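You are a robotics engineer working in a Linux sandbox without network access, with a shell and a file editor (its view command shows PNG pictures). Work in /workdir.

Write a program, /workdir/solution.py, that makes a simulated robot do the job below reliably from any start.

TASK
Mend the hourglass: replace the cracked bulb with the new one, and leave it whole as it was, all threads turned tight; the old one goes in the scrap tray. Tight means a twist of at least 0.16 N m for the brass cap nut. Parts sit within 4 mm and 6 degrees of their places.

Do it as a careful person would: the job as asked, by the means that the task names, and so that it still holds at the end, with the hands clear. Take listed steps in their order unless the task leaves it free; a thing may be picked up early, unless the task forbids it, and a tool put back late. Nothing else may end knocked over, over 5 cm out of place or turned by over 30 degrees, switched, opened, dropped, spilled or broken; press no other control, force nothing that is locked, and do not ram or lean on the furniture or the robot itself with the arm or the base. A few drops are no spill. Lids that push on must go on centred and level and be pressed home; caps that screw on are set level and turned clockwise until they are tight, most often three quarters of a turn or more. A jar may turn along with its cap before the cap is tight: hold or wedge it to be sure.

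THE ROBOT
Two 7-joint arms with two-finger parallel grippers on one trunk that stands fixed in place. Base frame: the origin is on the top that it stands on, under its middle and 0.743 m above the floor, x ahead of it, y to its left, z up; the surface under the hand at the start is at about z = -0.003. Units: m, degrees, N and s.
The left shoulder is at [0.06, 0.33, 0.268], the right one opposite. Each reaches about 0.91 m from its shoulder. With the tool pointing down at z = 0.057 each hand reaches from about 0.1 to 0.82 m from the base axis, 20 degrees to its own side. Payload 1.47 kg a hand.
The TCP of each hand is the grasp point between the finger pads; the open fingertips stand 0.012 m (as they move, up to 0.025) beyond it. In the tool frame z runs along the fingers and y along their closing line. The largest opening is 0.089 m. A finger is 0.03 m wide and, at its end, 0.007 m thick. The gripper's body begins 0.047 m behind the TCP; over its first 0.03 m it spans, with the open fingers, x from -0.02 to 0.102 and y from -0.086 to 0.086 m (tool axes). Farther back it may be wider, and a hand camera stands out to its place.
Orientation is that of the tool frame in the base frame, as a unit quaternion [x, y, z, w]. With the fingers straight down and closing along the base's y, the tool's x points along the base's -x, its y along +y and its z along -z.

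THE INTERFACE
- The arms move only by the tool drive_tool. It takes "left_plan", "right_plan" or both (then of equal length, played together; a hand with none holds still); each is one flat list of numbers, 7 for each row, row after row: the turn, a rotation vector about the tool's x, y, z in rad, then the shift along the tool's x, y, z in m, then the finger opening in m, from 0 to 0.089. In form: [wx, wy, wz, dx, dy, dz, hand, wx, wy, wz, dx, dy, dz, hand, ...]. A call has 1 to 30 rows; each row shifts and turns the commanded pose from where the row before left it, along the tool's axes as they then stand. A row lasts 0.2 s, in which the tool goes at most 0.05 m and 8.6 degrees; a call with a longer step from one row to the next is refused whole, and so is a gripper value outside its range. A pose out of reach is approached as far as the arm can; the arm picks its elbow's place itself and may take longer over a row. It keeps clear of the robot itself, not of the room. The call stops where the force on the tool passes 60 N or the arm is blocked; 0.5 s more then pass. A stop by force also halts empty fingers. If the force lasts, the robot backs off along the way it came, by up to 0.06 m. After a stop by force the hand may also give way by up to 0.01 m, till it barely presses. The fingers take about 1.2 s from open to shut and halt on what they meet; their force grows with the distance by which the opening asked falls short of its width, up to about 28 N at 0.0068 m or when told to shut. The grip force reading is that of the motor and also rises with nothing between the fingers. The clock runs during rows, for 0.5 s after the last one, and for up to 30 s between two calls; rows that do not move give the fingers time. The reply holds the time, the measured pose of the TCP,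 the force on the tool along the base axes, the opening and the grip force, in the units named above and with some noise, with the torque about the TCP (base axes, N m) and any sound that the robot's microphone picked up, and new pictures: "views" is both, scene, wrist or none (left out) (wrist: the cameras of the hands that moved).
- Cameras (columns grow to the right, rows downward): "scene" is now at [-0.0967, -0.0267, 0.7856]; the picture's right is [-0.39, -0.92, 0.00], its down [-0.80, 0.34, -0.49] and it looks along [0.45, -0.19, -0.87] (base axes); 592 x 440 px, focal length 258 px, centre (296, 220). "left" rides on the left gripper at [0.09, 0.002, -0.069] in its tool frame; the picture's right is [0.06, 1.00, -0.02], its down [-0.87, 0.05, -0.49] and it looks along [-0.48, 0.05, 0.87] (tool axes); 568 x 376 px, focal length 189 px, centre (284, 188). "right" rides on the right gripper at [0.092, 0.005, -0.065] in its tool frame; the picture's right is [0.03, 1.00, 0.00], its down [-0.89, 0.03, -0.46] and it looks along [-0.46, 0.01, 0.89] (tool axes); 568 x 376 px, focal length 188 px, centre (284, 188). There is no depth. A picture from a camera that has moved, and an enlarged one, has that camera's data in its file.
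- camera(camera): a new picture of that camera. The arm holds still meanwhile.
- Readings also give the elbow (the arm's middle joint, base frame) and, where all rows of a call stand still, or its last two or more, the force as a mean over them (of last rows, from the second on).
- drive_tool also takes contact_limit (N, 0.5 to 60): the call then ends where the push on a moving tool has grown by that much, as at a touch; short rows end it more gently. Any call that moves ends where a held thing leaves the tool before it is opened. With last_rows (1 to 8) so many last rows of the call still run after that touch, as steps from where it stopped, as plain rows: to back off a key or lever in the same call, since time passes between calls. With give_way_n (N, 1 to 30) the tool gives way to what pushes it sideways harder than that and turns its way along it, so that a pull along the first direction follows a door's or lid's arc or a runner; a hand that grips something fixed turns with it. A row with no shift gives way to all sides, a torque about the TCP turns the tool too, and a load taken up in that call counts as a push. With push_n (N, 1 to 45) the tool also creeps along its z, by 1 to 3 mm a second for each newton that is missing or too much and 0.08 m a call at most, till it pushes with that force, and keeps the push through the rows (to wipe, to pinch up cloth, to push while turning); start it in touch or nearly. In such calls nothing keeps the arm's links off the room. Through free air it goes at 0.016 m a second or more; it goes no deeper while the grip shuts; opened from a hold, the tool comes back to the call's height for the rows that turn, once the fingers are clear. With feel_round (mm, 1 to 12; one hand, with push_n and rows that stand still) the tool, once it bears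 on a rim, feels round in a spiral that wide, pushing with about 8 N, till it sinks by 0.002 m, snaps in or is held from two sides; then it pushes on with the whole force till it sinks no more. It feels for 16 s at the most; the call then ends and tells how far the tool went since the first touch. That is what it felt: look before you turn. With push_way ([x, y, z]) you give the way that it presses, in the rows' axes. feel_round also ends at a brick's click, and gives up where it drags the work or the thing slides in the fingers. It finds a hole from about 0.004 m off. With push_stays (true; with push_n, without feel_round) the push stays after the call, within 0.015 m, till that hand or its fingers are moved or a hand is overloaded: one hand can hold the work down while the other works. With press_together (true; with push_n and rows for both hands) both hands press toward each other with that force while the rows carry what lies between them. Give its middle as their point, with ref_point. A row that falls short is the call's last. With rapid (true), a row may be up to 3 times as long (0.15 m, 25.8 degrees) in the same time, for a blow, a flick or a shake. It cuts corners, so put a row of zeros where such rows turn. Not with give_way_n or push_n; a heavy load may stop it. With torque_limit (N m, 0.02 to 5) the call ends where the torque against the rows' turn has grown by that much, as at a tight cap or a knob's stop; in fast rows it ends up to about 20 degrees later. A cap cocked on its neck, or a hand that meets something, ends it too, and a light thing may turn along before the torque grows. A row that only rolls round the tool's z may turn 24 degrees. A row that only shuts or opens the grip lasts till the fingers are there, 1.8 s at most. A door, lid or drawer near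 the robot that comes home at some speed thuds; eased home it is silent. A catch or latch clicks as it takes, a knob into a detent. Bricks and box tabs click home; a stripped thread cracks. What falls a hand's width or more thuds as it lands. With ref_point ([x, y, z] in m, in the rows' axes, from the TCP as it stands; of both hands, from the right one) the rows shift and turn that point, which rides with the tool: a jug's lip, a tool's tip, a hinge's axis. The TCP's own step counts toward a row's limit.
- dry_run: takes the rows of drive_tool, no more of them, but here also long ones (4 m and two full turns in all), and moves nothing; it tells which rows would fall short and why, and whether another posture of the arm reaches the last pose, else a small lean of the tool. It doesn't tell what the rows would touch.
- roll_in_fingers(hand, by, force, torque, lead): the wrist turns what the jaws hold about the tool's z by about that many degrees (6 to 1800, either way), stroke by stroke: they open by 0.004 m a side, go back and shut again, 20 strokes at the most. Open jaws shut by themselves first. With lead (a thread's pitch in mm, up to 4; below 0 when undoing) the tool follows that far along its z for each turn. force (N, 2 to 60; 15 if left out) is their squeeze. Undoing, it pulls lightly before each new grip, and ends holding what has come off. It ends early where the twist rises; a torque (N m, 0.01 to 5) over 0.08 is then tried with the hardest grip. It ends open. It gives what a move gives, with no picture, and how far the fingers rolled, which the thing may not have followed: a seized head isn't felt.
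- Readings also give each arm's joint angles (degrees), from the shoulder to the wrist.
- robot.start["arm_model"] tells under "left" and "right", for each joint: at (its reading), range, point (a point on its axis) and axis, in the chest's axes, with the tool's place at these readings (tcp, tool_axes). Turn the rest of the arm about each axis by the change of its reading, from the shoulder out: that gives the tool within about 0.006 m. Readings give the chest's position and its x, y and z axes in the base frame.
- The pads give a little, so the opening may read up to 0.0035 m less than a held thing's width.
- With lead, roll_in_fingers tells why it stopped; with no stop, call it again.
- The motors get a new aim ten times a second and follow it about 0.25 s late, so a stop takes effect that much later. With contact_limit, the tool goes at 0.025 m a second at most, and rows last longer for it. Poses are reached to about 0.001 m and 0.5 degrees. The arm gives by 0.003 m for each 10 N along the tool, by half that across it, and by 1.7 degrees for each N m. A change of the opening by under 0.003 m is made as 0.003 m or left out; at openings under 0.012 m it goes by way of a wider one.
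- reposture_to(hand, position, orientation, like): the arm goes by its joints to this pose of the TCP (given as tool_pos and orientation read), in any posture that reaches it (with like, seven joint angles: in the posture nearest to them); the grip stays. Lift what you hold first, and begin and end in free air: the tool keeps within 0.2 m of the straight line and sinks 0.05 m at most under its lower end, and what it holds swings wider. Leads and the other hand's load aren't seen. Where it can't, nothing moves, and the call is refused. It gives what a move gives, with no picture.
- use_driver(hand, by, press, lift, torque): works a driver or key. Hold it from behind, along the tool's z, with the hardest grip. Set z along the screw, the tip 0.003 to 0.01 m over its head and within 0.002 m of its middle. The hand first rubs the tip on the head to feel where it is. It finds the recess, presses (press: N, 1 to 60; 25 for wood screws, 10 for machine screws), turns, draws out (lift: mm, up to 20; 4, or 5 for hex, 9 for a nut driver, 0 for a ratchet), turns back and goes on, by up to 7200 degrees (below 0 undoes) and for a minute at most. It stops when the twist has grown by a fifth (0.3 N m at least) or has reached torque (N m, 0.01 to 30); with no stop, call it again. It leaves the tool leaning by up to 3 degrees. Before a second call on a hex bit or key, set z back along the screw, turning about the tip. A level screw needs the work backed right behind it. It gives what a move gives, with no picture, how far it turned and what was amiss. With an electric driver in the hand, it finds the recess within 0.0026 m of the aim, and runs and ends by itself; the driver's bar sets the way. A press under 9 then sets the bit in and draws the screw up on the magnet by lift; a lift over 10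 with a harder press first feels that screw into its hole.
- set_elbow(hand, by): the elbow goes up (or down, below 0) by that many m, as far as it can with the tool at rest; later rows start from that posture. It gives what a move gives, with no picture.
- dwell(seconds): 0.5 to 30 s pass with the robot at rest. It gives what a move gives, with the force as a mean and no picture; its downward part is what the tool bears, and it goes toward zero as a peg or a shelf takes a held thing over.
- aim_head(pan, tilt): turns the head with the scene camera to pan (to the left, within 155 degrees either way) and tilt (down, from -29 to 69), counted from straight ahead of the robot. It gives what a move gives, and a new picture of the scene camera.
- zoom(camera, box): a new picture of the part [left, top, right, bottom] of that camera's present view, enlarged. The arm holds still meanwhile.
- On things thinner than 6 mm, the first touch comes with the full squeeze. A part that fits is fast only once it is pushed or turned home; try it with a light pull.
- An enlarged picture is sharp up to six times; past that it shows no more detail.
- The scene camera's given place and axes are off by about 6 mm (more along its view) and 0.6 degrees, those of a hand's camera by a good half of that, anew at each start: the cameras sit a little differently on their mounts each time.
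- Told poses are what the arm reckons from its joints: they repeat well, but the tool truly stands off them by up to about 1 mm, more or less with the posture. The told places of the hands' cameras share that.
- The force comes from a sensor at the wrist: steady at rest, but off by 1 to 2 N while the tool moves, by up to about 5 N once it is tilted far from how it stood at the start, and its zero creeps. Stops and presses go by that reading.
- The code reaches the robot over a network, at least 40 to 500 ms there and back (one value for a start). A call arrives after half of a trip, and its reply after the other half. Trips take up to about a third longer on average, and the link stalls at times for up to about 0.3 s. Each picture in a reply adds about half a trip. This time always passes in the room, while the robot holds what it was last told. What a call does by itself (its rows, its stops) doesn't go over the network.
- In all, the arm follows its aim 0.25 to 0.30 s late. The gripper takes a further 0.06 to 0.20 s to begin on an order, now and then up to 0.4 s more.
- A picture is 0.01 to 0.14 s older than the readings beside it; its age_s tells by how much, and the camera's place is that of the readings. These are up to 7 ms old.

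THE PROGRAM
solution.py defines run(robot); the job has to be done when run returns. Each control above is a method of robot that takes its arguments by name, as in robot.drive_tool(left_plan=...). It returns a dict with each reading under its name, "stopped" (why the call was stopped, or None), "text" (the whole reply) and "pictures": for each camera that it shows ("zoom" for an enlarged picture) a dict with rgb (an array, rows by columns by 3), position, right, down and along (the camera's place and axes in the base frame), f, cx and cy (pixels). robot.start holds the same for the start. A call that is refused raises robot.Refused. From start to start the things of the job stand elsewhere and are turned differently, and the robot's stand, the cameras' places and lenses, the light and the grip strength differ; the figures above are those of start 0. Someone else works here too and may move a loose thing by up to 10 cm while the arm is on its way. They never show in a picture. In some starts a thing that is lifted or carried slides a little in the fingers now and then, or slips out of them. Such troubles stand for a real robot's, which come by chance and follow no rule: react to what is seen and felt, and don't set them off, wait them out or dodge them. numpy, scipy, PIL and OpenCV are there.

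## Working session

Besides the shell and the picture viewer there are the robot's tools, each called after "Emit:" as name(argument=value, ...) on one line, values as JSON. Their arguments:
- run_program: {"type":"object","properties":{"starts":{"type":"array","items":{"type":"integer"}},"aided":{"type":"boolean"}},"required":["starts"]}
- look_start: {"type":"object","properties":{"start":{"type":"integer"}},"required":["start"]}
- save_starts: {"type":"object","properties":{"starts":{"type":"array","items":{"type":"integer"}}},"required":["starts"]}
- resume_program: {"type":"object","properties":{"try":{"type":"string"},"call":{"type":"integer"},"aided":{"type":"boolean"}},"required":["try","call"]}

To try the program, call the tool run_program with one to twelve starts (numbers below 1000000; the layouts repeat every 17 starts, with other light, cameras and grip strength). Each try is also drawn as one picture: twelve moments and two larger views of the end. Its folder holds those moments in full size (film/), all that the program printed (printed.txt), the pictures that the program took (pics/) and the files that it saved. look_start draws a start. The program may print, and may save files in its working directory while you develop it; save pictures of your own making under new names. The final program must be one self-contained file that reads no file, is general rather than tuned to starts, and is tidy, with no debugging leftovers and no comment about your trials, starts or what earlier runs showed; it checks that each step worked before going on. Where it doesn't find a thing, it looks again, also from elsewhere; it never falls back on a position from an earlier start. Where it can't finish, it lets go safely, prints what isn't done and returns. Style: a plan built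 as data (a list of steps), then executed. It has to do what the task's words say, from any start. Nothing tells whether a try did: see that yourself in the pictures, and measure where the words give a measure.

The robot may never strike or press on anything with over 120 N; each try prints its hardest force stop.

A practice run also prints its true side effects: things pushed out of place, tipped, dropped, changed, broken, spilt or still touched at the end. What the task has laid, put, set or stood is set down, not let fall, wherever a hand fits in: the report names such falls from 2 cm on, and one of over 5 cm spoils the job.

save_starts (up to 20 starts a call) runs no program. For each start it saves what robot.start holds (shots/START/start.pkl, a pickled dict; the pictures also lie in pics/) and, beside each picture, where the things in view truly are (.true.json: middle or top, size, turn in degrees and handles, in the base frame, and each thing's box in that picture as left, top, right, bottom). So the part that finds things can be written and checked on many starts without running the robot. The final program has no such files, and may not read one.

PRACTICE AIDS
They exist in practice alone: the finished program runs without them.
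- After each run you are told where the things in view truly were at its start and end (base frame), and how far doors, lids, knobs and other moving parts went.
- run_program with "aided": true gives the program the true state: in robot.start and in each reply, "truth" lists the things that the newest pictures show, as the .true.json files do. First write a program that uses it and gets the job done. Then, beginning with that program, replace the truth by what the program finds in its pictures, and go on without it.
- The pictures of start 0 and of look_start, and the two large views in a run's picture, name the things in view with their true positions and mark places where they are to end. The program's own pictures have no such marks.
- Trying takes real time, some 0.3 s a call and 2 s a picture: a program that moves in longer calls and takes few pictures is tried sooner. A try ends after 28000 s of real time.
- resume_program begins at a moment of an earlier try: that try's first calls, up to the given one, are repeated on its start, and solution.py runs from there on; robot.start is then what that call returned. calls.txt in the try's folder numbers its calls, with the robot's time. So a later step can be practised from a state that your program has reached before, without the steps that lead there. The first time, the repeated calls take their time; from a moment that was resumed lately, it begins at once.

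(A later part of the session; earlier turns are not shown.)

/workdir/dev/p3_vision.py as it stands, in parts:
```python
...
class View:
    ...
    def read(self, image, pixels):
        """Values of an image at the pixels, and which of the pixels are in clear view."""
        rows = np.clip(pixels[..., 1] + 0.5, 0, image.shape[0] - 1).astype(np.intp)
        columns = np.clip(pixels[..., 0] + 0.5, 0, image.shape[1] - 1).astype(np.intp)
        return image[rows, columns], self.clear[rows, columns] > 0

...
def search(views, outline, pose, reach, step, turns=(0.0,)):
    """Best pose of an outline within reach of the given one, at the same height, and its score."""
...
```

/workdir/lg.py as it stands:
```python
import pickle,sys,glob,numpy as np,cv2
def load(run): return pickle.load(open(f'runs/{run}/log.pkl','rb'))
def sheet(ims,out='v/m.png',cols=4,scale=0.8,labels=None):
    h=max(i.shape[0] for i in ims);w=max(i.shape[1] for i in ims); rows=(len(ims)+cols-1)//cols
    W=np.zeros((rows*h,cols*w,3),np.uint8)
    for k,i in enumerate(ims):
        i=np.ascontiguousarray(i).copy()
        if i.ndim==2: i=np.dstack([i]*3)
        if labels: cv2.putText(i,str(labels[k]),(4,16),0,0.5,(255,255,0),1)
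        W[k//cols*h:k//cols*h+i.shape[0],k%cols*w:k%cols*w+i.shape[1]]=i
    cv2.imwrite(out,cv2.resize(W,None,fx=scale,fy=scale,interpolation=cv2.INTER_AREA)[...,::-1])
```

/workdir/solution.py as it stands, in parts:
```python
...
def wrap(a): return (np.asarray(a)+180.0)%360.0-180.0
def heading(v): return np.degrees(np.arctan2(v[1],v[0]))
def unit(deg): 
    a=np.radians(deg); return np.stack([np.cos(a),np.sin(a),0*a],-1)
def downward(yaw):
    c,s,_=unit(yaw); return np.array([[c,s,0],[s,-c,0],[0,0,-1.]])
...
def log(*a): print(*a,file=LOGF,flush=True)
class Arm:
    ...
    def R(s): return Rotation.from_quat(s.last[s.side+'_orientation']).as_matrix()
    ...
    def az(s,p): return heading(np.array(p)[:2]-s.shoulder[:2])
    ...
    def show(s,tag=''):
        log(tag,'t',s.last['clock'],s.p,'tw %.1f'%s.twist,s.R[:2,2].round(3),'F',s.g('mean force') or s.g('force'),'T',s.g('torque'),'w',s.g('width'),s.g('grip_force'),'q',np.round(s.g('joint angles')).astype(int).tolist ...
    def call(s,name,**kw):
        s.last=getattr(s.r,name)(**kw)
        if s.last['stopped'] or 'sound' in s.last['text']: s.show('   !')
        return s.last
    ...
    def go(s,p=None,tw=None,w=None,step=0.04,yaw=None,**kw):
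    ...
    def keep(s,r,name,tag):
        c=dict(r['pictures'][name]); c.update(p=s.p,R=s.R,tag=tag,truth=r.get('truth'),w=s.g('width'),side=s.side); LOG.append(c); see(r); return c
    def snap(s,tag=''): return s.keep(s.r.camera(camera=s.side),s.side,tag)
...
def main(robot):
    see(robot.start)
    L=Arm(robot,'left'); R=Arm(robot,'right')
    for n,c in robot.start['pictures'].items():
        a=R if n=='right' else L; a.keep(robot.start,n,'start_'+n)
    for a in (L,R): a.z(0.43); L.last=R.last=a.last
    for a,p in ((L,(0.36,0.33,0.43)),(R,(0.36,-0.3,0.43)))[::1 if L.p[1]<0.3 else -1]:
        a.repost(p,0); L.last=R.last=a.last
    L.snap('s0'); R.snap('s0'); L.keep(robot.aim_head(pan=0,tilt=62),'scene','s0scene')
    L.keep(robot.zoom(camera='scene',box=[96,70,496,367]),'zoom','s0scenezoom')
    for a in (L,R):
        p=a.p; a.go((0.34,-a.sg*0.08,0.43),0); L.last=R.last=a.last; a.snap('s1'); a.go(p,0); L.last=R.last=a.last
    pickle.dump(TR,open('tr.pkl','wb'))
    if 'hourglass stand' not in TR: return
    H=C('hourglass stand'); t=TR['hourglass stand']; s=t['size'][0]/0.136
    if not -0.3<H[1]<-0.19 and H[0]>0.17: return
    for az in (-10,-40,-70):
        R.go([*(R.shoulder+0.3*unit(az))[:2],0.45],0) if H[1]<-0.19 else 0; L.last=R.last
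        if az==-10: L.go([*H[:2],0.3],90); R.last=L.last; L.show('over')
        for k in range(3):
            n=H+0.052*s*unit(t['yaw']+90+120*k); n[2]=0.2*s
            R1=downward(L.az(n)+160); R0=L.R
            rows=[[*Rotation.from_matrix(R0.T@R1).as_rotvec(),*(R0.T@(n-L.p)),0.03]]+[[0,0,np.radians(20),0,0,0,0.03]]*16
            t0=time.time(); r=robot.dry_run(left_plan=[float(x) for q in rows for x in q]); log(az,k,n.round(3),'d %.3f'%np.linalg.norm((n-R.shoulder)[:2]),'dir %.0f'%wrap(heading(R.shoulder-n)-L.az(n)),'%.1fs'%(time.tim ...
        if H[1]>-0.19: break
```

Emit:
run_program(starts=[17,18,19,20,21,22,23,24,25,26,28,33], aided=true)

```text
start 17: the program ran to its end; ended at 19 s after 16 calls; force stops 0; side effects: none; picture: runs/010_start17/film.png
truly, at the start (base frame, m): hourglass stand middle [0.311, -0.408, 0.088], turned -111.0 degrees; new bulb middle [0.336, -0.179, 0.066], turned 14.0 degrees; walnut top plate middle [0.311, -0.408, 0.176], turned -111.0 degrees; brass cap nut middle [0.361, -0.427, 0.18], turned -111.0 degrees; brass cap nut middle [0.303, -0.355, 0.18], turned -111.0 degrees; brass cap nut middle [0.27, -0.441, 0.18], turned -111.0 degrees; cracked bulb middle [0.311, -0.408, 0.087], turned -111.0 degrees; scrap top [0.243, 0.127, 0.001], turned -71.0 degrees; cork rest middle [0.252, -0.048, 0.005], turned -81.0 degrees; leaflet middle [0.573, -0.045, 0.124], turned -68.0 degrees; scrap tray middle [0.243, 0.127, 0.013], turned -71.0 degrees
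truly, at the end (base frame, m): hourglass stand middle [0.311, -0.408, 0.088], turned -111.0 degrees; new bulb middle [0.336, -0.179, 0.066], turned 14.0 degrees; walnut top plate middle [0.311, -0.408, 0.176], turned -111.0 degrees; brass cap nut middle [0.361, -0.427, 0.18], turned -111.0 degrees; brass cap nut middle [0.303, -0.355, 0.18], turned -111.0 degrees; brass cap nut middle [0.27, -0.441, 0.18], turned -111.0 degrees; cracked bulb middle [0.311, -0.408, 0.087], turned -111.0 degrees; scrap top [0.243, 0.127, 0.001], turned -71.0 degrees

start 18: the program ran to its end; ended at 38 s after 29 calls; force stops 0; side effects: none; picture: runs/010_start18/film.png
truly, at the start (base frame, m): hourglass stand middle [0.237, -0.2, 0.078], turned -133.0 degrees; new bulb middle [0.38, -0.034, 0.058], turned -1.0 degrees; walnut top plate middle [0.237, -0.2, 0.158], turned -133.0 degrees; brass cap nut middle [0.272, -0.233, 0.162], turned -133.0 degrees; brass cap nut middle [0.248, -0.153, 0.162], turned -133.0 degrees; brass cap nut middle [0.191, -0.214, 0.162], turned -133.0 degrees; cracked bulb middle [0.237, -0.2, 0.077], turned -133.0 degrees; scrap top [0.288, 0.203, -0.001], turned -109.0 degrees; aloe plant middle [0.607, -0.551, 0.143], turned -94.0 degrees; cork rest middle [0.304, -0.031, 0.003], turned -87.0 degrees; leaflet middle [0.566, -0.065, 0.12], turned -106.0 degrees
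truly, at the end (base frame, m): hourglass stand middle [0.237, -0.2, 0.078], turned -133.0 degrees; new bulb middle [0.38, -0.034, 0.058], turned -1.0 degrees; walnut top plate middle [0.237, -0.2, 0.158], turned -133.0 degrees; brass cap nut middle [0.272, -0.233, 0.162], turned -133.0 degrees; brass cap nut middle [0.248, -0.153, 0.162], turned -133.0 degrees; brass cap nut middle [0.191, -0.214, 0.162], turned -133.0 degrees; cracked bulb middle [0.237, -0.2, 0.077], turned -133.0 degrees; scrap top [0.288, 0.203, -0.001], turned -109.0 degrees; cork rest middle [0.304, -0.031, 0.003], turned -87.0 degrees; leaflet middle [0.566, -0.065, 0.12], turned -106.0 degrees

start 19: the program ran to its end; ended at 20 s after 16 calls; force stops 0; side effects: none; picture: runs/010_start19/film.png
truly, at the start (base frame, m): hourglass stand middle [0.323, -0.112, 0.086], turned -99.0 degrees; new bulb middle [0.167, 0.083, 0.064], turned -36.0 degrees; walnut top plate middle [0.323, -0.112, 0.176], turned -99.0 degrees; brass cap nut middle [0.376, -0.121, 0.18], turned -99.0 degrees; brass cap nut middle [0.303, -0.062, 0.18], turned -99.0 degrees; brass cap nut middle [0.289, -0.155, 0.18], turned -99.0 degrees; cracked bulb middle [0.323, -0.112, 0.085], turned -99.0 degrees; scrap top [0.303, 0.28, -0.003], turned -91.0 degrees; leaflet middle [0.605, 0.085, 0.122], turned -106.0 degrees; aloe plant middle [0.627, -0.45, 0.141], turned -93.0 degrees
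truly, at the end (base frame, m): hourglass stand middle [0.323, -0.112, 0.086], turned -99.0 degrees; new bulb middle [0.167, 0.083, 0.064], turned -36.0 degrees; walnut top plate middle [0.323, -0.112, 0.176], turned -99.0 degrees; brass cap nut middle [0.376, -0.121, 0.18], turned -99.0 degrees; brass cap nut middle [0.303, -0.062, 0.18], turned -99.0 degrees; brass cap nut middle [0.289, -0.155, 0.18], turned -99.0 degrees; cracked bulb middle [0.323, -0.112, 0.085], turned -99.0 degrees; scrap top [0.303, 0.28, -0.003], turned -91.0 degrees; scrap tray middle [0.303, 0.28, 0.009], turned -91.0 degrees

start 20: the program ran to its end; ended at 20 s after 16 calls; force stops 0; side effects: none; picture: runs/010_start20/film.png
truly, at the start (base frame, m): hourglass stand middle [0.332, -0.125, 0.089], turned -64.0 degrees; new bulb middle [0.234, 0.064, 0.066], turned -127.0 degrees; walnut top plate middle [0.332, -0.125, 0.182], turned -64.0 degrees; brass cap nut middle [0.383, -0.1, 0.187], turned -64.0 degrees; brass cap nut middle [0.286, -0.093, 0.187], turned -64.0 degrees; brass cap nut middle [0.328, -0.181, 0.187], turned -64.0 degrees; cracked bulb middle [0.332, -0.125, 0.088], turned -64.0 degrees; scrap top [0.269, 0.446, -0.003], turned -91.0 degrees; leaflet middle [0.578, 0.214, 0.117], turned -94.0 degrees; cork rest middle [0.253, 0.259, 0.002], turned -71.0 degrees
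truly, at the end (base frame, m): hourglass stand middle [0.332, -0.125, 0.089], turned -64.0 degrees; new bulb middle [0.234, 0.064, 0.066], turned -127.0 degrees; walnut top plate middle [0.332, -0.125, 0.182], turned -64.0 degrees; brass cap nut middle [0.383, -0.1, 0.187], turned -64.0 degrees; brass cap nut middle [0.286, -0.093, 0.187], turned -64.0 degrees; brass cap nut middle [0.328, -0.181, 0.187], turned -64.0 degrees; cracked bulb middle [0.332, -0.125, 0.088], turned -64.0 degrees; scrap top [0.269, 0.446, -0.003], turned -91.0 degrees; leaflet middle [0.578, 0.214, 0.117], turned -94.0 degrees; cork rest middle [0.253, 0.259, 0.002], turned -71.0 degrees

start 21: the program ran to its end; ended at 22 s after 16 calls; force stops 0; side effects: none; picture: runs/010_start21/film.png
truly, at the start (base frame, m): 
truly, at the end (base frame, m):

start 22: the program ran to its end; ended at 34 s after 29 calls; force stops 0; side effects: none; picture: runs/010_start22/film.png
truly, at the start (base frame, m): hourglass stand middle [0.227, -0.201, 0.083], turned -92.0 degrees; new bulb middle [0.264, -0.041, 0.062], turned -114.0 degrees; walnut top plate middle [0.227, -0.201, 0.17], turned -92.0 degrees; brass cap nut middle [0.279, -0.202, 0.174], turned -92.0 degrees; brass cap nut middle [0.202, -0.155, 0.174], turned -92.0 degrees; brass cap nut middle [0.199, -0.245, 0.174], turned -92.0 degrees; cracked bulb middle [0.227, -0.201, 0.082], turned -92.0 degrees; scrap top [0.314, 0.29, -0.003], turned -109.0 degrees; leaflet middle [0.6, 0.013, 0.125], turned -93.0 degrees; cork rest middle [0.319, 0.092, 0.001], turned -102.0 degrees
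truly, at the end (base frame, m): hourglass stand middle [0.227, -0.201, 0.083], turned -92.0 degrees; new bulb middle [0.264, -0.041, 0.062], turned -114.0 degrees; walnut top plate middle [0.227, -0.201, 0.17], turned -92.0 degrees; brass cap nut middle [0.279, -0.202, 0.174], turned -92.0 degrees; brass cap nut middle [0.202, -0.155, 0.174], turned -92.0 degrees; brass cap nut middle [0.199, -0.245, 0.174], turned -92.0 degrees; cracked bulb middle [0.227, -0.201, 0.082], turned -92.0 degrees; scrap top [0.314, 0.29, -0.003], turned -109.0 degrees; cork rest middle [0.319, 0.092, 0.001], turned -102.0 degrees

start 23: the program ran to its end; ended at 28 s after 20 calls; force stops 0; side effects: none; picture: runs/010_start23/film.png
truly, at the start (base frame, m): hourglass stand middle [0.162, 0.108, 0.081], turned -69.0 degrees; new bulb middle [0.328, 0.286, 0.06], turned 122.0 degrees; walnut top plate middle [0.162, 0.108, 0.169], turned -69.0 degrees; brass cap nut middle [0.211, 0.127, 0.173], turned -69.0 degrees; brass cap nut middle [0.12, 0.141, 0.173], turned -69.0 degrees; brass cap nut middle [0.154, 0.056, 0.173], turned -69.0 degrees; cracked bulb middle [0.162, 0.108, 0.08], turned -69.0 degrees; scrap top [0.28, 0.475, -0.005], turned -90.0 degrees; leaflet middle [0.482, 0.275, 0.119], turned -93.0 degrees; scrap tray middle [0.28, 0.475, 0.007], turned -90.0 degrees
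truly, at the end (base frame, m): hourglass stand middle [0.162, 0.108, 0.081], turned -69.0 degrees; new bulb middle [0.328, 0.286, 0.06], turned 122.0 degrees; walnut top plate middle [0.162, 0.108, 0.169], turned -69.0 degrees; brass cap nut middle [0.211, 0.127, 0.173], turned -69.0 degrees; brass cap nut middle [0.12, 0.141, 0.173], turned -69.0 degrees; brass cap nut middle [0.154, 0.056, 0.173], turned -69.0 degrees; cracked bulb middle [0.162, 0.108, 0.08], turned -69.0 degrees; scrap top [0.28, 0.475, -0.005], turned -90.0 degrees; cork rest middle [0.313, 0.204, -0.001], turned -88.0 degrees; leaflet middle [0.482, 0.275, 0.119], turned -93.0 degrees; aloe plant middle [0.597, -0.257, 0.139], turned -95.0 degrees

start 24: the program ran to its end; ended at 21 s after 16 calls; force stops 0; side effects: none; picture: runs/010_start24/film.png
truly, at the start (base frame, m): hourglass stand middle [0.288, 0.044, 0.083], turned -69.0 degrees; new bulb middle [0.358, 0.288, 0.062], turned 169.0 degrees; walnut top plate middle [0.288, 0.044, 0.172], turned -69.0 degrees; brass cap nut middle [0.338, 0.063, 0.177], turned -69.0 degrees; brass cap nut middle [0.247, 0.078, 0.177], turned -69.0 degrees; brass cap nut middle [0.28, -0.008, 0.177], turned -69.0 degrees; cracked bulb middle [0.288, 0.044, 0.083], turned -69.0 degrees; scrap top [0.238, 0.472, -0.003], turned -85.0 degrees; leaflet middle [0.535, 0.27, 0.121], turned -86.0 degrees; cork rest middle [0.247, 0.248, 0.001], turned 89.0 degrees
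truly, at the end (base frame, m): hourglass stand middle [0.288, 0.044, 0.083], turned -69.0 degrees; new bulb middle [0.358, 0.288, 0.062], turned 169.0 degrees; walnut top plate middle [0.288, 0.044, 0.172], turned -69.0 degrees; brass cap nut middle [0.338, 0.063, 0.177], turned -69.0 degrees; brass cap nut middle [0.247, 0.078, 0.177], turned -69.0 degrees; brass cap nut middle [0.28, -0.008, 0.177], turned -69.0 degrees; cracked bulb middle [0.288, 0.044, 0.083], turned -69.0 degrees; scrap top [0.238, 0.472, -0.003], turned -85.0 degrees; leaflet middle [0.535, 0.27, 0.121], turned -86.0 degrees

start 25: the program ran to its end; ended at 27 s after 20 calls; force stops 0; side effects: none; picture: runs/010_start25/film.png
truly, at the start (base frame, m): hourglass stand middle [0.159, -0.041, 0.077], turned -125.0 degrees; new bulb middle [0.103, 0.127, 0.056], turned -158.0 degrees; walnut top plate middle [0.159, -0.041, 0.161], turned -125.0 degrees; brass cap nut middle [0.201, -0.07, 0.165], turned -125.0 degrees; brass cap nut middle [0.163, 0.009, 0.165], turned -125.0 degrees; brass cap nut middle [0.113, -0.063, 0.165], turned -125.0 degrees; cracked bulb middle [0.159, -0.041, 0.076], turned -125.0 degrees; scrap top [0.237, 0.463, -0.005], turned -82.0 degrees; leaflet middle [0.543, 0.359, 0.13], turned -90.0 degrees; cork rest middle [0.235, 0.285, -0.002], turned -62.0 degrees; aloe plant middle [0.569, -0.25, 0.138], turned -93.0 degrees; scrap tray middle [0.237, 0.463, 0.007], turned -82.0 degrees
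truly, at the end (base frame, m): hourglass stand middle [0.159, -0.041, 0.077], turned -125.0 degrees; new bulb middle [0.103, 0.127, 0.056], turned -158.0 degrees; walnut top plate middle [0.159, -0.041, 0.161], turned -125.0 degrees; brass cap nut middle [0.201, -0.07, 0.165], turned -125.0 degrees; brass cap nut middle [0.163, 0.009, 0.165], turned -125.0 degrees; brass cap nut middle [0.113, -0.063, 0.165], turned -125.0 degrees; cracked bulb middle [0.159, -0.041, 0.076], turned -125.0 degrees; scrap top [0.237, 0.463, -0.005], turned -82.0 degrees; aloe plant middle [0.569, -0.25, 0.138], turned -93.0 degrees; cork rest middle [0.235, 0.285, -0.002], turned -62.0 degrees

start 26: the program ran to its end; ended at 36 s after 29 calls; force stops 0; side effects: none; picture: runs/010_start26/film.png
truly, at the start (base frame, m): hourglass stand middle [0.188, -0.239, 0.076], turned -87.0 degrees; new bulb middle [0.323, -0.168, 0.056], turned -95.0 degrees; walnut top plate middle [0.188, -0.239, 0.158], turned -87.0 degrees; brass cap nut middle [0.238, -0.236, 0.162], turned -87.0 degrees; brass cap nut middle [0.161, -0.197, 0.162], turned -87.0 degrees; brass cap nut middle [0.166, -0.283, 0.162], turned -87.0 degrees; cracked bulb middle [0.188, -0.239, 0.075], turned -87.0 degrees; scrap top [0.264, 0.217, -0.004], turned -99.0 degrees; leaflet middle [0.609, 0.073, 0.12], turned -108.0 degrees; cork rest middle [0.319, -0.025, -0.001], turned -134.0 degrees; aloe plant middle [0.649, -0.503, 0.139], turned -89.0 degrees
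truly, at the end (base frame, m): hourglass stand middle [0.188, -0.239, 0.076], turned -87.0 degrees; new bulb middle [0.323, -0.168, 0.056], turned -95.0 degrees; walnut top plate middle [0.188, -0.239, 0.158], turned -87.0 degrees; brass cap nut middle [0.238, -0.236, 0.162], turned -87.0 degrees; brass cap nut middle [0.161, -0.197, 0.162], turned -87.0 degrees; brass cap nut middle [0.166, -0.283, 0.162], turned -87.0 degrees; cracked bulb middle [0.188, -0.239, 0.075], turned -87.0 degrees; scrap top [0.264, 0.217, -0.004], turned -99.0 degrees; cork rest middle [0.319, -0.025, -0.001], turned -134.0 degrees

start 28: the program ran to its end; ended at 21 s after 16 calls; force stops 0; side effects: none; picture: runs/010_start28/film.png
truly, at the start (base frame, m): hourglass stand middle [0.359, -0.049, 0.089], turned -79.0 degrees; new bulb middle [0.4, 0.176, 0.068], turned 154.0 degrees; walnut top plate middle [0.359, -0.049, 0.178], turned -79.0 degrees; brass cap nut middle [0.412, -0.039, 0.183], turned -79.0 degrees; brass cap nut middle [0.324, -0.009, 0.183], turned -79.0 degrees; brass cap nut middle [0.342, -0.1, 0.183], turned -79.0 degrees; cracked bulb middle [0.359, -0.049, 0.088], turned -79.0 degrees; scrap top [0.301, 0.346, 0.002], turned -75.0 degrees; leaflet middle [0.559, 0.285, 0.125], turned -88.0 degrees; cork rest middle [0.301, 0.167, 0.006], turned -92.0 degrees
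truly, at the end (base frame, m): hourglass stand middle [0.359, -0.049, 0.089], turned -79.0 degrees; new bulb middle [0.4, 0.176, 0.068], turned 154.0 degrees; walnut top plate middle [0.359, -0.049, 0.178], turned -79.0 degrees; brass cap nut middle [0.412, -0.039, 0.183], turned -79.0 degrees; brass cap nut middle [0.324, -0.009, 0.183], turned -79.0 degrees; brass cap nut middle [0.342, -0.1, 0.183], turned -79.0 degrees; cracked bulb middle [0.359, -0.049, 0.088], turned -79.0 degrees; scrap top [0.301, 0.346, 0.002], turned -75.0 degrees; leaflet middle [0.559, 0.285, 0.125], turned -88.0 degrees; scrap tray middle [0.301, 0.346, 0.014], turned -75.0 degrees

start 33: the program ran to its end; ended at 36 s after 29 calls; force stops 0; side effects: none; picture: runs/010_start33/film.png
truly, at the start (base frame, m): hourglass stand middle [0.235, -0.276, 0.076], turned -119.0 degrees; new bulb middle [0.41, -0.196, 0.056], turned 150.0 degrees; walnut top plate middle [0.235, -0.276, 0.158], turned -119.0 degrees; brass cap nut middle [0.279, -0.3, 0.162], turned -119.0 degrees; brass cap nut middle [0.235, -0.226, 0.162], turned -119.0 degrees; cracked bulb middle [0.235, -0.276, 0.075], turned -119.0 degrees; scrap top [0.293, 0.162, -0.005], turned -108.0 degrees; leaflet middle [0.527, 0.125, 0.118], turned -101.0 degrees; cork rest middle [0.264, 0.001, -0.001], turned -107.0 degrees; scrap tray middle [0.293, 0.162, 0.008], turned -108.0 degrees; aloe plant middle [0.578, -0.556, 0.139], turned -96.0 degrees
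truly, at the end (base frame, m): hourglass stand middle [0.235, -0.276, 0.076], turned -119.0 degrees; new bulb middle [0.41, -0.196, 0.056], turned 150.0 degrees; walnut top plate middle [0.235, -0.276, 0.158], turned -119.0 degrees; brass cap nut middle [0.279, -0.3, 0.162], turned -119.0 degrees; brass cap nut middle [0.235, -0.226, 0.162], turned -119.0 degrees; brass cap nut middle [0.193, -0.301, 0.162], turned -119.0 degrees; cracked bulb middle [0.235, -0.276, 0.075], turned -119.0 degrees; scrap top [0.293, 0.162, -0.005], turned -108.0 degrees; cork rest middle [0.264, 0.001, -0.001], turned -107.0 degrees
```

```bash
cd /workdir && tail -9 runs/010_start26/log.txt | cut -c1-900; tail -3 runs/010_start25/log.txt | cut -c1-500; grep -h '!' runs/010_*/log.txt | cut -c1-300
```

```text
-10 0 [ 0.237 -0.236  0.19 ] d 0.200 dir -80 0.5s {'stopped': None, 'text': 'every row is in reach', 'every row is in reach': '', 'pictures': {}}
-10 1 [ 0.161 -0.198  0.19 ] d 0.167 dir -48 1.7s {'stopped': None, 'text': 'left hand would fall short: row 7, 8, 9, 10, 11, 12, 13, 14, 15, 16, 17 (row 7: the arm would meet the other arm; short by 0.0 m and 17.0 degrees; no clear posture reaches the last pose from here; it does with the tool turned by [-15.0, 26.0, 0.0] degrees about the base axes)', 'left hand would fall short': 'row 7, 8, 9, 10, 11, 12, 13, 14, 15, 16, 17 (row 7: the arm would meet the other arm; short by 0.0 m and 17.0 degrees; no clear posture reaches the last pose from here; it does with the tool turned by [-15.0, 26.0, 0.0] degrees about the base axes)', 'pictures': {}}
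-10 2 [ 0.166 -0.283  0.19 ] d 0.116 dir -76 1.9s {'stopped': None, 'text': 'left hand would fall short: row 1, 2, 3, 4, 5, 6, 7, 8, 9, 10, 11, 12, 13, 14, 15, 16, 17 (row 1: the arm would meet the other arm; short by 0.046 m and 26.0 degrees; no clear posture reaches the last pose from here)', 'left hand would fall short': 'row 1, 2, 3, 4, 5, 6, 7, 8, 9, 10, 11, 12, 13, 14, 15, 16, 17 (row 1: the arm would meet the other arm; short by 0.046 m and 26.0 degrees; no clear posture reaches the last pose from here)', 'pictures': {}}
-40 0 [ 0.237 -0.236  0.19 ] d 0.200 dir -80 1.0s {'stopped': None, 'text': 'left hand would fall short: row 14, 15, 16, 17 (row 14: the arm would meet the other arm; short by 0.0 m and 7.0 degrees; another posture of the arm reaches the last pose)', 'left hand would fall short': 'row 14, 15, 16, 17 (row 14: the arm would meet the other arm; short by 0.0 m and 7.0 degrees; another posture of the arm reaches the last pose)', 'pictures': {}}
-40 1 [ 0.161 -0.198  0.19 ] d 0.167 dir -48 1.9s {'stopped': None, 'text': 'left hand would fall short: row 1, 2, 3, 4, 5, 6, 7, 8, 9, 10, 11, 12, 13, 14, 15, 16, 17 (row 1: the arm would meet the other arm; short by 0.009 m and 5.0 degrees; no clear posture reaches the last pose from here; it does with the tool turned by [-15.0, 26.0, 0.0] degrees about the base axes)', 'left hand would fall short': 'row 1, 2, 3, 4, 5, 6, 7, 8, 9, 10, 11, 12, 13, 14, 15, 16, 17 (row 1: the arm would meet the other arm; short by 0.009 m and 5.0 degrees; no clear posture reaches the last pose from here; it does with the tool turned by [-15.0, 26.0, 0.0] degrees about the base axes)', 'pictures': {}}
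-40 2 [ 0.166 -0.283  0.19 ] d 0.116 dir -76 2.0s {'stopped': None, 'text': 'left hand would fall short: row 1, 2, 3, 4, 5, 6, 7, 8, 9, 10, 11, 12, 13, 14, 15, 16, 17 (row 1: the arm would meet the other arm; short by 0.063 m and 36.0 degrees; no clear posture reaches the last pose from here)', 'left hand would fall short': 'row 1, 2, 3, 4, 5, 6, 7, 8, 9, 10, 11, 12, 13, 14, 15, 16, 17 (row 1: the arm would meet the other arm; short by 0.063 m and 36.0 degrees; no clear posture reaches the last pose from here)', 'pictures': {}}
-70 0 [ 0.237 -0.236  0.19 ] d 0.200 dir -80 1.4s {'stopped': None, 'text': 'left hand would fall short: row 13, 14, 15, 16, 17 (row 13: the arm would meet the other arm; short by 0.0 m and 8.0 degrees; another posture of the arm reaches the last pose)', 'left hand would fall short': 'row 13, 14, 15, 16, 17 (row 13: the arm would meet the other arm; short by 0.0 m and 8.0 degrees; another posture of the arm reaches the last pose)', 'pictures': {}}
-70 1 [ 0.161 -0.198  0.19 ] d 0.167 dir -48 1.9s {'stopped': None, 'text': 'left hand would fall short: row 1, 2, 3, 4, 5, 6, 7, 8, 9, 10, 11, 12, 13, 14, 15, 16, 17 (row 1: the arm would meet the other arm; short by 0.052 m and 30.0 degrees; no clear posture reaches the last pose from here)', 'left hand would fall short': 'row 1, 2, 3, 4, 5, 6, 7, 8, 9, 10, 11, 12, 13, 14, 15, 16, 17 (row 1: the arm would meet the other arm; short by 0.052 m and 30.0 degrees; no clear posture reaches the last pose from here)', 'pictures': {}}
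-70 2 [ 0.166 -0.283  0.19 ] d 0.116 dir -76 1.9s {'stopped': None, 'text': 'left hand would fall short: row 1, 2, 3, 4, 5, 6, 7, 8, 9, 10, 11, 12, 13, 14, 15, 16, 17 (row 1: the arm would meet the other arm; short by 0.08 m and 45.0 degrees; no clear posture reaches the last pose from here)', 'left hand would fall short': 'row 1, 2, 3, 4, 5, 6, 7, 8, 9, 10, 11, 12, 13, 14, 15, 16, 17 (row 1: the arm would meet the other arm; short by 0.08 m and 45.0 degrees; no clear posture reaches the last pose from here)', 'pictures': {}}
-10 0 [ 0.2   -0.07   0.194] d 0.296 dir -48 0.3s {'stopped': None, 'text': 'every row is in reach', 'every row is in reach': '', 'pictures': {}}
-10 1 [0.163 0.009 0.194] d 0.355 dir -35 0.1s {'stopped': None, 'text': 'every row is in reach', 'every row is in reach': '', 'pictures': {}}
-10 2 [ 0.113 -0.062  0.194] d 0.273 dir -19 0.1s {'stopped': None, 'text': 'every row is in reach', 'every row is in reach': '', 'pictures': {}}
```

```bash
cd /workdir && python3 -c "
from lg import *
L=load('010_start21')
sheet([c['rgb'] for c in L],cols=3,scale=0.9,labels=[c['tag'] for c in L])"
```

```text
(no output)
```

View /workdir/v/m.png

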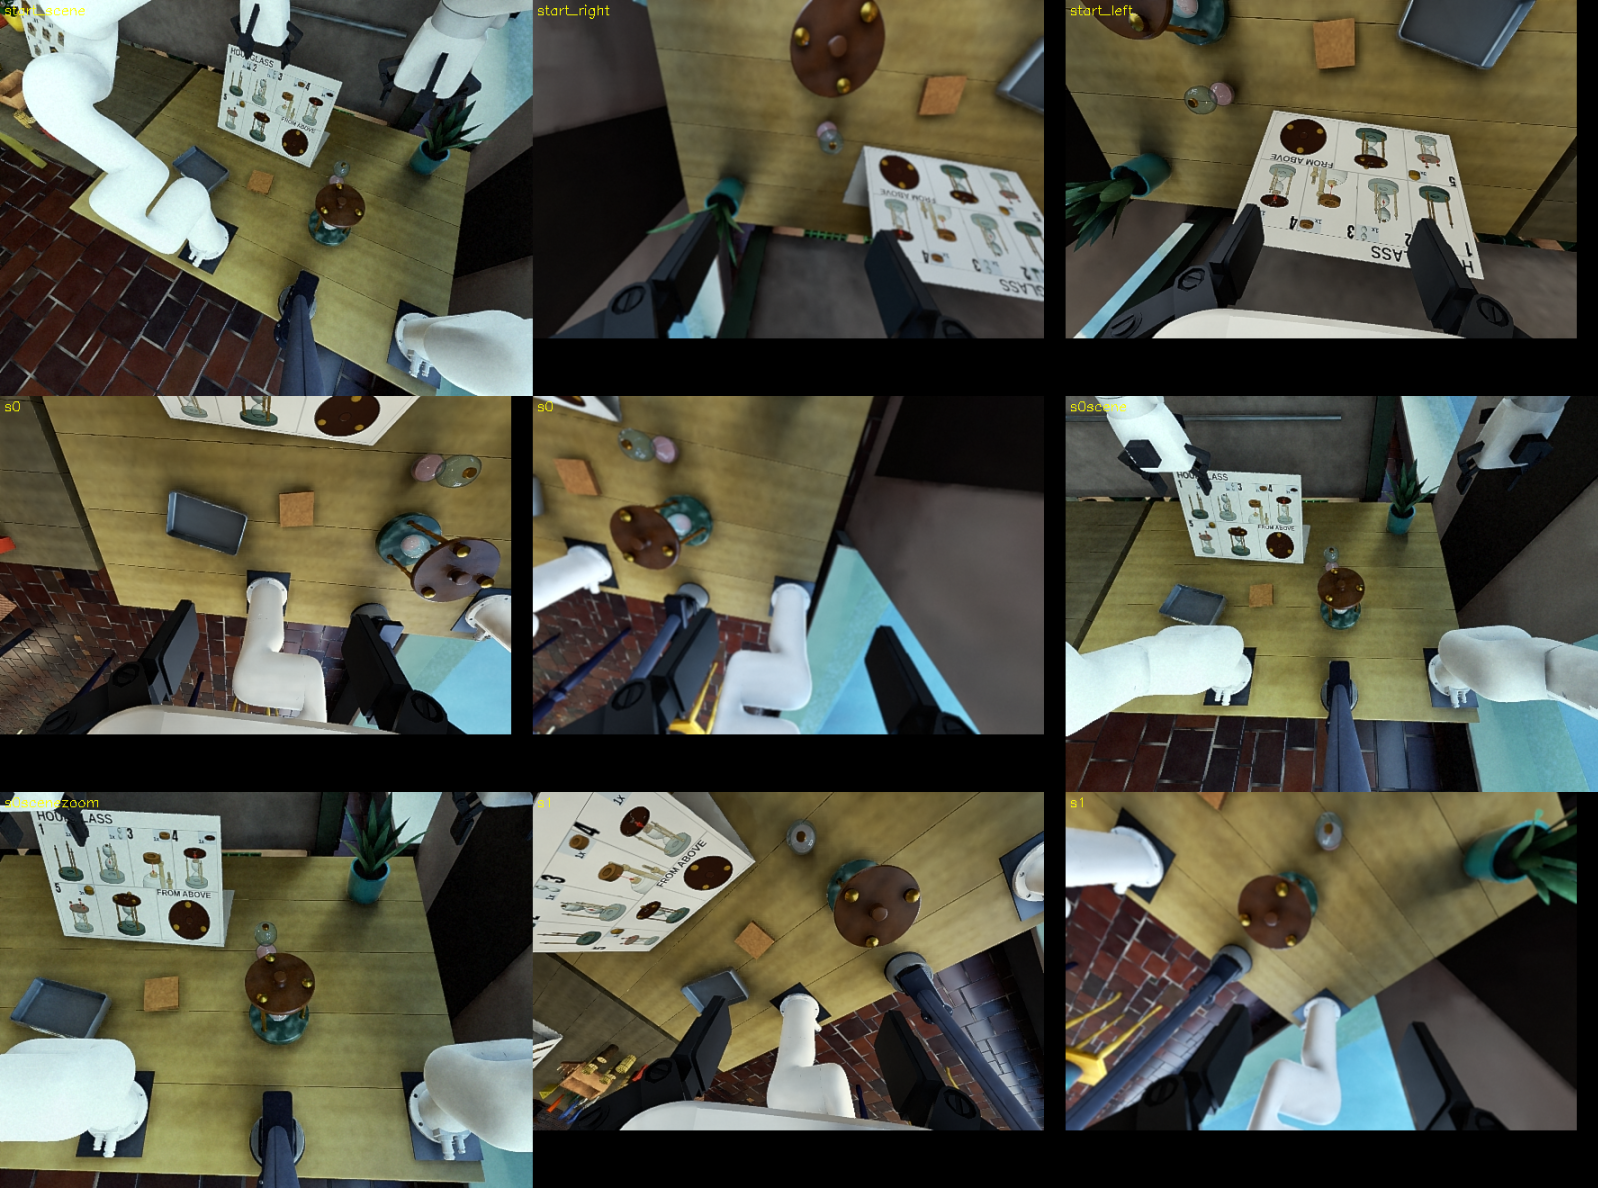

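```bash
cd /workdir && python3 - <<'EOF'
s=open('solution.py').read()
i=s.index("    if not -0.3<H[1]<-0.19 and")
s=s[:i]+'''    if not -0.3<H[1]<-0.19: return
    m=robot.start['arm_model']['right']
    def fk(q):
        Rm=np.eye(3); t=np.zeros(3)
        for p,a,d in zip(m['point'],m['axis'],np.array(q)-m['at']):
            a=np.array(a)/np.linalg.norm(a); S=Rotation.from_rotvec(a*np.radians(d)).as_matrix(); t=t+Rm@(np.array(p)-S@p); Rm=Rm@S
        return Rm@m['tcp']+t+robot.start['chest position'],Rm@np.array(m['tool_axes']).T
    phi=R.az(H); log('phi',phi)
    for j,q in enumerate(([0,-60,-20,130,0,110,0],[phi+45,-35,-100,115,0,90,0],[phi+70,-35,-130,105,0,90,0],[phi+90,-20,-150,90,0,90,0],[phi+110,20,-160,105,0,90,0],[min(170,phi+135),35,-170,115,0,90,0])):
        p,Rm=fk(q)
        try: R.call('reposture_to',hand='right',position=p.tolist(),orientation=Rotation.from_matrix(Rm).as_quat().tolist(),like=[float(x) for x in q])
        except robot.Refused as e: log('refused',q,e); continue
        log(np.round(q),p.round(3)); R.show('posture'); L.last=R.last
        if j==0: L.go([H[0]+0.05,H[1]+0.1,0.3],90); R.last=L.last; L.show('over')
        L.snap('posture'); L.keep(robot.camera(camera='scene'),'scene','posture')
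        for k in range(3):
            n=H+0.052*s*unit(t['yaw']+90+120*k); n[2]=0.2*s
            if np.linalg.norm((n-R.shoulder)[:2])>0.21: continue
            R1=downward(L.az(n)+110); R0=L.R; out=[]
            for sg,cnt in ((-1,6),(1,28)):
                rows=[[*Rotation.from_matrix(R0.T@R1).as_rotvec(),*(R0.T@(n-L.p)),0.03]]+[[0,0,sg*np.radians(10),0,0,0,0.03]]*cnt
                r=robot.dry_run(left_plan=[float(x) for q in rows for x in q]); x=re.search(r'\\(row (\\d+): ([^;]*)',r['text'])
                out.append((110-sg*10*(int(x[1])-1),x[2]) if x else 'free')
            log('   ',k,'d %.3f'%np.linalg.norm((n-R.shoulder)[:2]),'dir %.0f'%wrap(heading(R.shoulder-n)-L.az(n)),'head %.0f'%R.az(n),out)
import re
'''
open('solution.py','w').write(s)
EOF
```

```text
(no output)
```

Emit:
run_program(starts=[26,33,22,27,29,30,31,32], aided=true)

```text
start 26: the program ran to its end; ended at 53 s after 71 calls; force stops 0; side effects: none; picture: runs/011_start26/film.png
truly, at the start (base frame, m): hourglass stand middle [0.188, -0.239, 0.076], turned -87.0 degrees; new bulb middle [0.323, -0.168, 0.056], turned -95.0 degrees; walnut top plate middle [0.188, -0.239, 0.158], turned -87.0 degrees; brass cap nut middle [0.238, -0.236, 0.162], turned -87.0 degrees; brass cap nut middle [0.161, -0.197, 0.162], turned -87.0 degrees; brass cap nut middle [0.166, -0.283, 0.162], turned -87.0 degrees; cracked bulb middle [0.188, -0.239, 0.075], turned -87.0 degrees; scrap top [0.264, 0.217, -0.004], turned -99.0 degrees; leaflet middle [0.609, 0.073, 0.12], turned -108.0 degrees; cork rest middle [0.319, -0.025, -0.001], turned -134.0 degrees; aloe plant middle [0.649, -0.503, 0.139], turned -89.0 degrees
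truly, at the end (base frame, m): hourglass stand middle [0.188, -0.239, 0.076], turned -87.0 degrees; new bulb middle [0.323, -0.168, 0.056], turned -95.0 degrees; walnut top plate middle [0.188, -0.239, 0.158], turned -87.0 degrees; brass cap nut middle [0.238, -0.236, 0.162], turned -87.0 degrees; brass cap nut middle [0.161, -0.197, 0.162], turned -87.0 degrees; brass cap nut middle [0.166, -0.283, 0.162], turned -87.0 degrees; cracked bulb middle [0.188, -0.239, 0.075], turned -87.0 degrees; scrap top [0.264, 0.217, -0.004], turned -99.0 degrees; cork rest middle [0.319, -0.025, -0.001], turned -134.0 degrees

start 33: the program ran to its end; ended at 50 s after 59 calls; force stops 0; side effects: none; picture: runs/011_start33/film.png
truly, at the start (base frame, m): hourglass stand middle [0.235, -0.276, 0.076], turned -119.0 degrees; new bulb middle [0.41, -0.196, 0.056], turned 150.0 degrees; walnut top plate middle [0.235, -0.276, 0.158], turned -119.0 degrees; brass cap nut middle [0.279, -0.3, 0.162], turned -119.0 degrees; brass cap nut middle [0.235, -0.226, 0.162], turned -119.0 degrees; cracked bulb middle [0.235, -0.276, 0.075], turned -119.0 degrees; scrap top [0.293, 0.162, -0.005], turned -108.0 degrees; leaflet middle [0.527, 0.125, 0.118], turned -101.0 degrees; cork rest middle [0.264, 0.001, -0.001], turned -107.0 degrees; scrap tray middle [0.293, 0.162, 0.008], turned -108.0 degrees; aloe plant middle [0.578, -0.556, 0.139], turned -96.0 degrees
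truly, at the end (base frame, m): hourglass stand middle [0.235, -0.276, 0.076], turned -119.0 degrees; new bulb middle [0.41, -0.196, 0.056], turned 150.0 degrees; walnut top plate middle [0.235, -0.276, 0.158], turned -119.0 degrees; brass cap nut middle [0.279, -0.3, 0.162], turned -119.0 degrees; brass cap nut middle [0.235, -0.226, 0.162], turned -119.0 degrees; brass cap nut middle [0.193, -0.301, 0.162], turned -119.0 degrees; cracked bulb middle [0.235, -0.276, 0.075], turned -119.0 degrees; scrap top [0.293, 0.162, -0.005], turned -108.0 degrees; cork rest middle [0.264, 0.001, -0.001], turned -107.0 degrees; leaflet middle [0.527, 0.125, 0.118], turned -101.0 degrees

start 22: the program ran to its end; ended at 43 s after 47 calls; force stops 0; side effects: none; picture: runs/011_start22/film.png
truly, at the start (base frame, m): hourglass stand middle [0.227, -0.201, 0.083], turned -92.0 degrees; new bulb middle [0.264, -0.041, 0.062], turned -114.0 degrees; walnut top plate middle [0.227, -0.201, 0.17], turned -92.0 degrees; brass cap nut middle [0.279, -0.202, 0.174], turned -92.0 degrees; brass cap nut middle [0.202, -0.155, 0.174], turned -92.0 degrees; brass cap nut middle [0.199, -0.245, 0.174], turned -92.0 degrees; cracked bulb middle [0.227, -0.201, 0.082], turned -92.0 degrees; scrap top [0.314, 0.29, -0.003], turned -109.0 degrees; leaflet middle [0.6, 0.013, 0.125], turned -93.0 degrees; cork rest middle [0.319, 0.092, 0.001], turned -102.0 degrees
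truly, at the end (base frame, m): hourglass stand middle [0.227, -0.201, 0.083], turned -92.0 degrees; new bulb middle [0.264, -0.041, 0.062], turned -114.0 degrees; walnut top plate middle [0.227, -0.201, 0.17], turned -92.0 degrees; brass cap nut middle [0.279, -0.202, 0.174], turned -92.0 degrees; brass cap nut middle [0.202, -0.155, 0.174], turned -92.0 degrees; brass cap nut middle [0.199, -0.245, 0.174], turned -92.0 degrees; cracked bulb middle [0.227, -0.201, 0.082], turned -92.0 degrees; scrap top [0.314, 0.29, -0.003], turned -109.0 degrees; cork rest middle [0.319, 0.092, 0.001], turned -102.0 degrees; leaflet middle [0.6, 0.013, 0.125], turned -93.0 degrees

start 27: the program ran to its end; ended at 26 s after 16 calls; force stops 0; side effects: none; picture: runs/011_start27/film.png
truly, at the start (base frame, m): hourglass stand middle [0.321, -0.139, 0.09], turned -66.0 degrees; new bulb middle [0.258, 0.085, 0.068], turned 100.0 degrees; walnut top plate middle [0.321, -0.139, 0.182], turned -66.0 degrees; brass cap nut middle [0.371, -0.117, 0.187], turned -66.0 degrees; brass cap nut middle [0.276, -0.107, 0.187], turned -66.0 degrees; brass cap nut middle [0.315, -0.194, 0.187], turned -66.0 degrees; cracked bulb middle [0.321, -0.139, 0.089], turned -66.0 degrees; scrap top [0.297, 0.377, 0.0], turned -80.0 degrees; leaflet middle [0.519, 0.193, 0.133], turned -90.0 degrees; cork rest middle [0.31, 0.176, 0.004], turned -116.0 degrees
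truly, at the end (base frame, m): hourglass stand middle [0.321, -0.139, 0.09], turned -66.0 degrees; new bulb middle [0.258, 0.085, 0.068], turned 100.0 degrees; walnut top plate middle [0.321, -0.139, 0.182], turned -66.0 degrees; brass cap nut middle [0.371, -0.117, 0.187], turned -66.0 degrees; brass cap nut middle [0.276, -0.107, 0.187], turned -66.0 degrees; brass cap nut middle [0.315, -0.194, 0.187], turned -66.0 degrees; cracked bulb middle [0.321, -0.139, 0.089], turned -66.0 degrees; scrap top [0.297, 0.377, 0.0], turned -80.0 degrees; leaflet middle [0.519, 0.193, 0.133], turned -90.0 degrees; scrap tray middle [0.297, 0.377, 0.012], turned -80.0 degrees

start 29: the program ran to its end; ended at 20 s after 16 calls; force stops 0; side effects: none; picture: runs/011_start29/film.png
truly, at the start (base frame, m): hourglass stand middle [0.21, -0.053, 0.084], turned -139.0 degrees; new bulb middle [0.395, 0.128, 0.063], turned -61.0 degrees; walnut top plate middle [0.21, -0.053, 0.171], turned -139.0 degrees; brass cap nut middle [0.244, -0.093, 0.175], turned -139.0 degrees; brass cap nut middle [0.227, -0.004, 0.175], turned -139.0 degrees; brass cap nut middle [0.159, -0.063, 0.175], turned -139.0 degrees; cracked bulb middle [0.21, -0.053, 0.083], turned -139.0 degrees; scrap top [0.292, 0.404, -0.001], turned -84.0 degrees; cork rest middle [0.298, 0.18, 0.003], turned -91.0 degrees; leaflet middle [0.626, 0.238, 0.123], turned -82.0 degrees; scrap tray middle [0.292, 0.404, 0.01], turned -84.0 degrees
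truly, at the end (base frame, m): hourglass stand middle [0.21, -0.053, 0.084], turned -139.0 degrees; new bulb middle [0.395, 0.128, 0.063], turned -61.0 degrees; walnut top plate middle [0.21, -0.053, 0.171], turned -139.0 degrees; brass cap nut middle [0.244, -0.093, 0.175], turned -139.0 degrees; brass cap nut middle [0.227, -0.004, 0.175], turned -139.0 degrees; brass cap nut middle [0.159, -0.063, 0.175], turned -139.0 degrees; cracked bulb middle [0.21, -0.053, 0.083], turned -139.0 degrees; scrap top [0.292, 0.404, -0.001], turned -84.0 degrees; scrap tray middle [0.292, 0.404, 0.01], turned -84.0 degrees; leaflet middle [0.626, 0.238, 0.123], turned -82.0 degrees

start 30: the program ran to its end; ended at 25 s after 16 calls; force stops 0; side effects: none; picture: runs/011_start30/film.png
truly, at the start (base frame, m): hourglass stand middle [0.282, -0.145, 0.082], turned -146.0 degrees; new bulb middle [0.115, -0.049, 0.061], turned 4.0 degrees; walnut top plate middle [0.282, -0.145, 0.168], turned -146.0 degrees; brass cap nut middle [0.311, -0.188, 0.173], turned -146.0 degrees; brass cap nut middle [0.305, -0.098, 0.173], turned -146.0 degrees; brass cap nut middle [0.23, -0.149, 0.173], turned -146.0 degrees; cracked bulb middle [0.282, -0.145, 0.081], turned -146.0 degrees; scrap top [0.267, 0.211, -0.003], turned -108.0 degrees; leaflet middle [0.572, 0.002, 0.124], turned -82.0 degrees; cork rest middle [0.323, 0.012, 0.001], turned -117.0 degrees
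truly, at the end (base frame, m): hourglass stand middle [0.282, -0.145, 0.082], turned -146.0 degrees; new bulb middle [0.115, -0.049, 0.061], turned 4.0 degrees; walnut top plate middle [0.282, -0.145, 0.168], turned -146.0 degrees; brass cap nut middle [0.311, -0.188, 0.173], turned -146.0 degrees; brass cap nut middle [0.305, -0.098, 0.173], turned -146.0 degrees; brass cap nut middle [0.23, -0.149, 0.173], turned -146.0 degrees; cracked bulb middle [0.282, -0.145, 0.081], turned -146.0 degrees; scrap top [0.267, 0.211, -0.003], turned -108.0 degrees

start 31: the program ran to its end; ended at 26 s after 16 calls; force stops 0; side effects: none; picture: runs/011_start31/film.png
truly, at the start (base frame, m): hourglass stand middle [0.316, 0.166, 0.079], turned -58.0 degrees; new bulb middle [0.336, 0.278, 0.059], turned -79.0 degrees; walnut top plate middle [0.316, 0.166, 0.161], turned -58.0 degrees; brass cap nut middle [0.358, 0.192, 0.165], turned -58.0 degrees; brass cap nut middle [0.273, 0.189, 0.165], turned -58.0 degrees; brass cap nut middle [0.318, 0.117, 0.165], turned -58.0 degrees; cracked bulb middle [0.316, 0.166, 0.078], turned -58.0 degrees; scrap top [0.204, 0.521, -0.001], turned -100.0 degrees; leaflet middle [0.581, 0.314, 0.123], turned -78.0 degrees
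truly, at the end (base frame, m): hourglass stand middle [0.316, 0.166, 0.079], turned -58.0 degrees; new bulb middle [0.336, 0.278, 0.059], turned -79.0 degrees; walnut top plate middle [0.316, 0.166, 0.161], turned -58.0 degrees; brass cap nut middle [0.358, 0.192, 0.165], turned -58.0 degrees; brass cap nut middle [0.273, 0.189, 0.165], turned -58.0 degrees; brass cap nut middle [0.318, 0.117, 0.165], turned -58.0 degrees; cracked bulb middle [0.316, 0.166, 0.078], turned -58.0 degrees; scrap top [0.204, 0.521, -0.001], turned -100.0 degrees; leaflet middle [0.581, 0.314, 0.123], turned -78.0 degrees

start 32: the program ran to its end; ended at 25 s after 16 calls; force stops 0; side effects: none; picture: runs/011_start32/film.png
truly, at the start (base frame, m): hourglass stand middle [0.213, -0.026, 0.09], turned -77.0 degrees; new bulb middle [0.145, 0.095, 0.067], turned -67.0 degrees; walnut top plate middle [0.213, -0.026, 0.182], turned -77.0 degrees; brass cap nut middle [0.267, -0.014, 0.186], turned -77.0 degrees; brass cap nut middle [0.176, 0.015, 0.186], turned -77.0 degrees; brass cap nut middle [0.197, -0.079, 0.186], turned -77.0 degrees; cracked bulb middle [0.213, -0.026, 0.089], turned -77.0 degrees; scrap top [0.249, 0.442, -0.001], turned -88.0 degrees; aloe plant middle [0.637, -0.253, 0.143], turned -89.0 degrees; leaflet middle [0.528, 0.279, 0.129], turned -95.0 degrees
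truly, at the end (base frame, m): hourglass stand middle [0.213, -0.026, 0.09], turned -77.0 degrees; new bulb middle [0.145, 0.095, 0.067], turned -67.0 degrees; walnut top plate middle [0.213, -0.026, 0.182], turned -77.0 degrees; brass cap nut middle [0.267, -0.014, 0.186], turned -77.0 degrees; brass cap nut middle [0.176, 0.015, 0.186], turned -77.0 degrees; brass cap nut middle [0.197, -0.079, 0.186], turned -77.0 degrees; cracked bulb middle [0.213, -0.026, 0.089], turned -77.0 degrees; scrap top [0.249, 0.442, -0.001], turned -88.0 degrees; leaflet middle [0.528, 0.279, 0.129], turned -95.0 degrees
```

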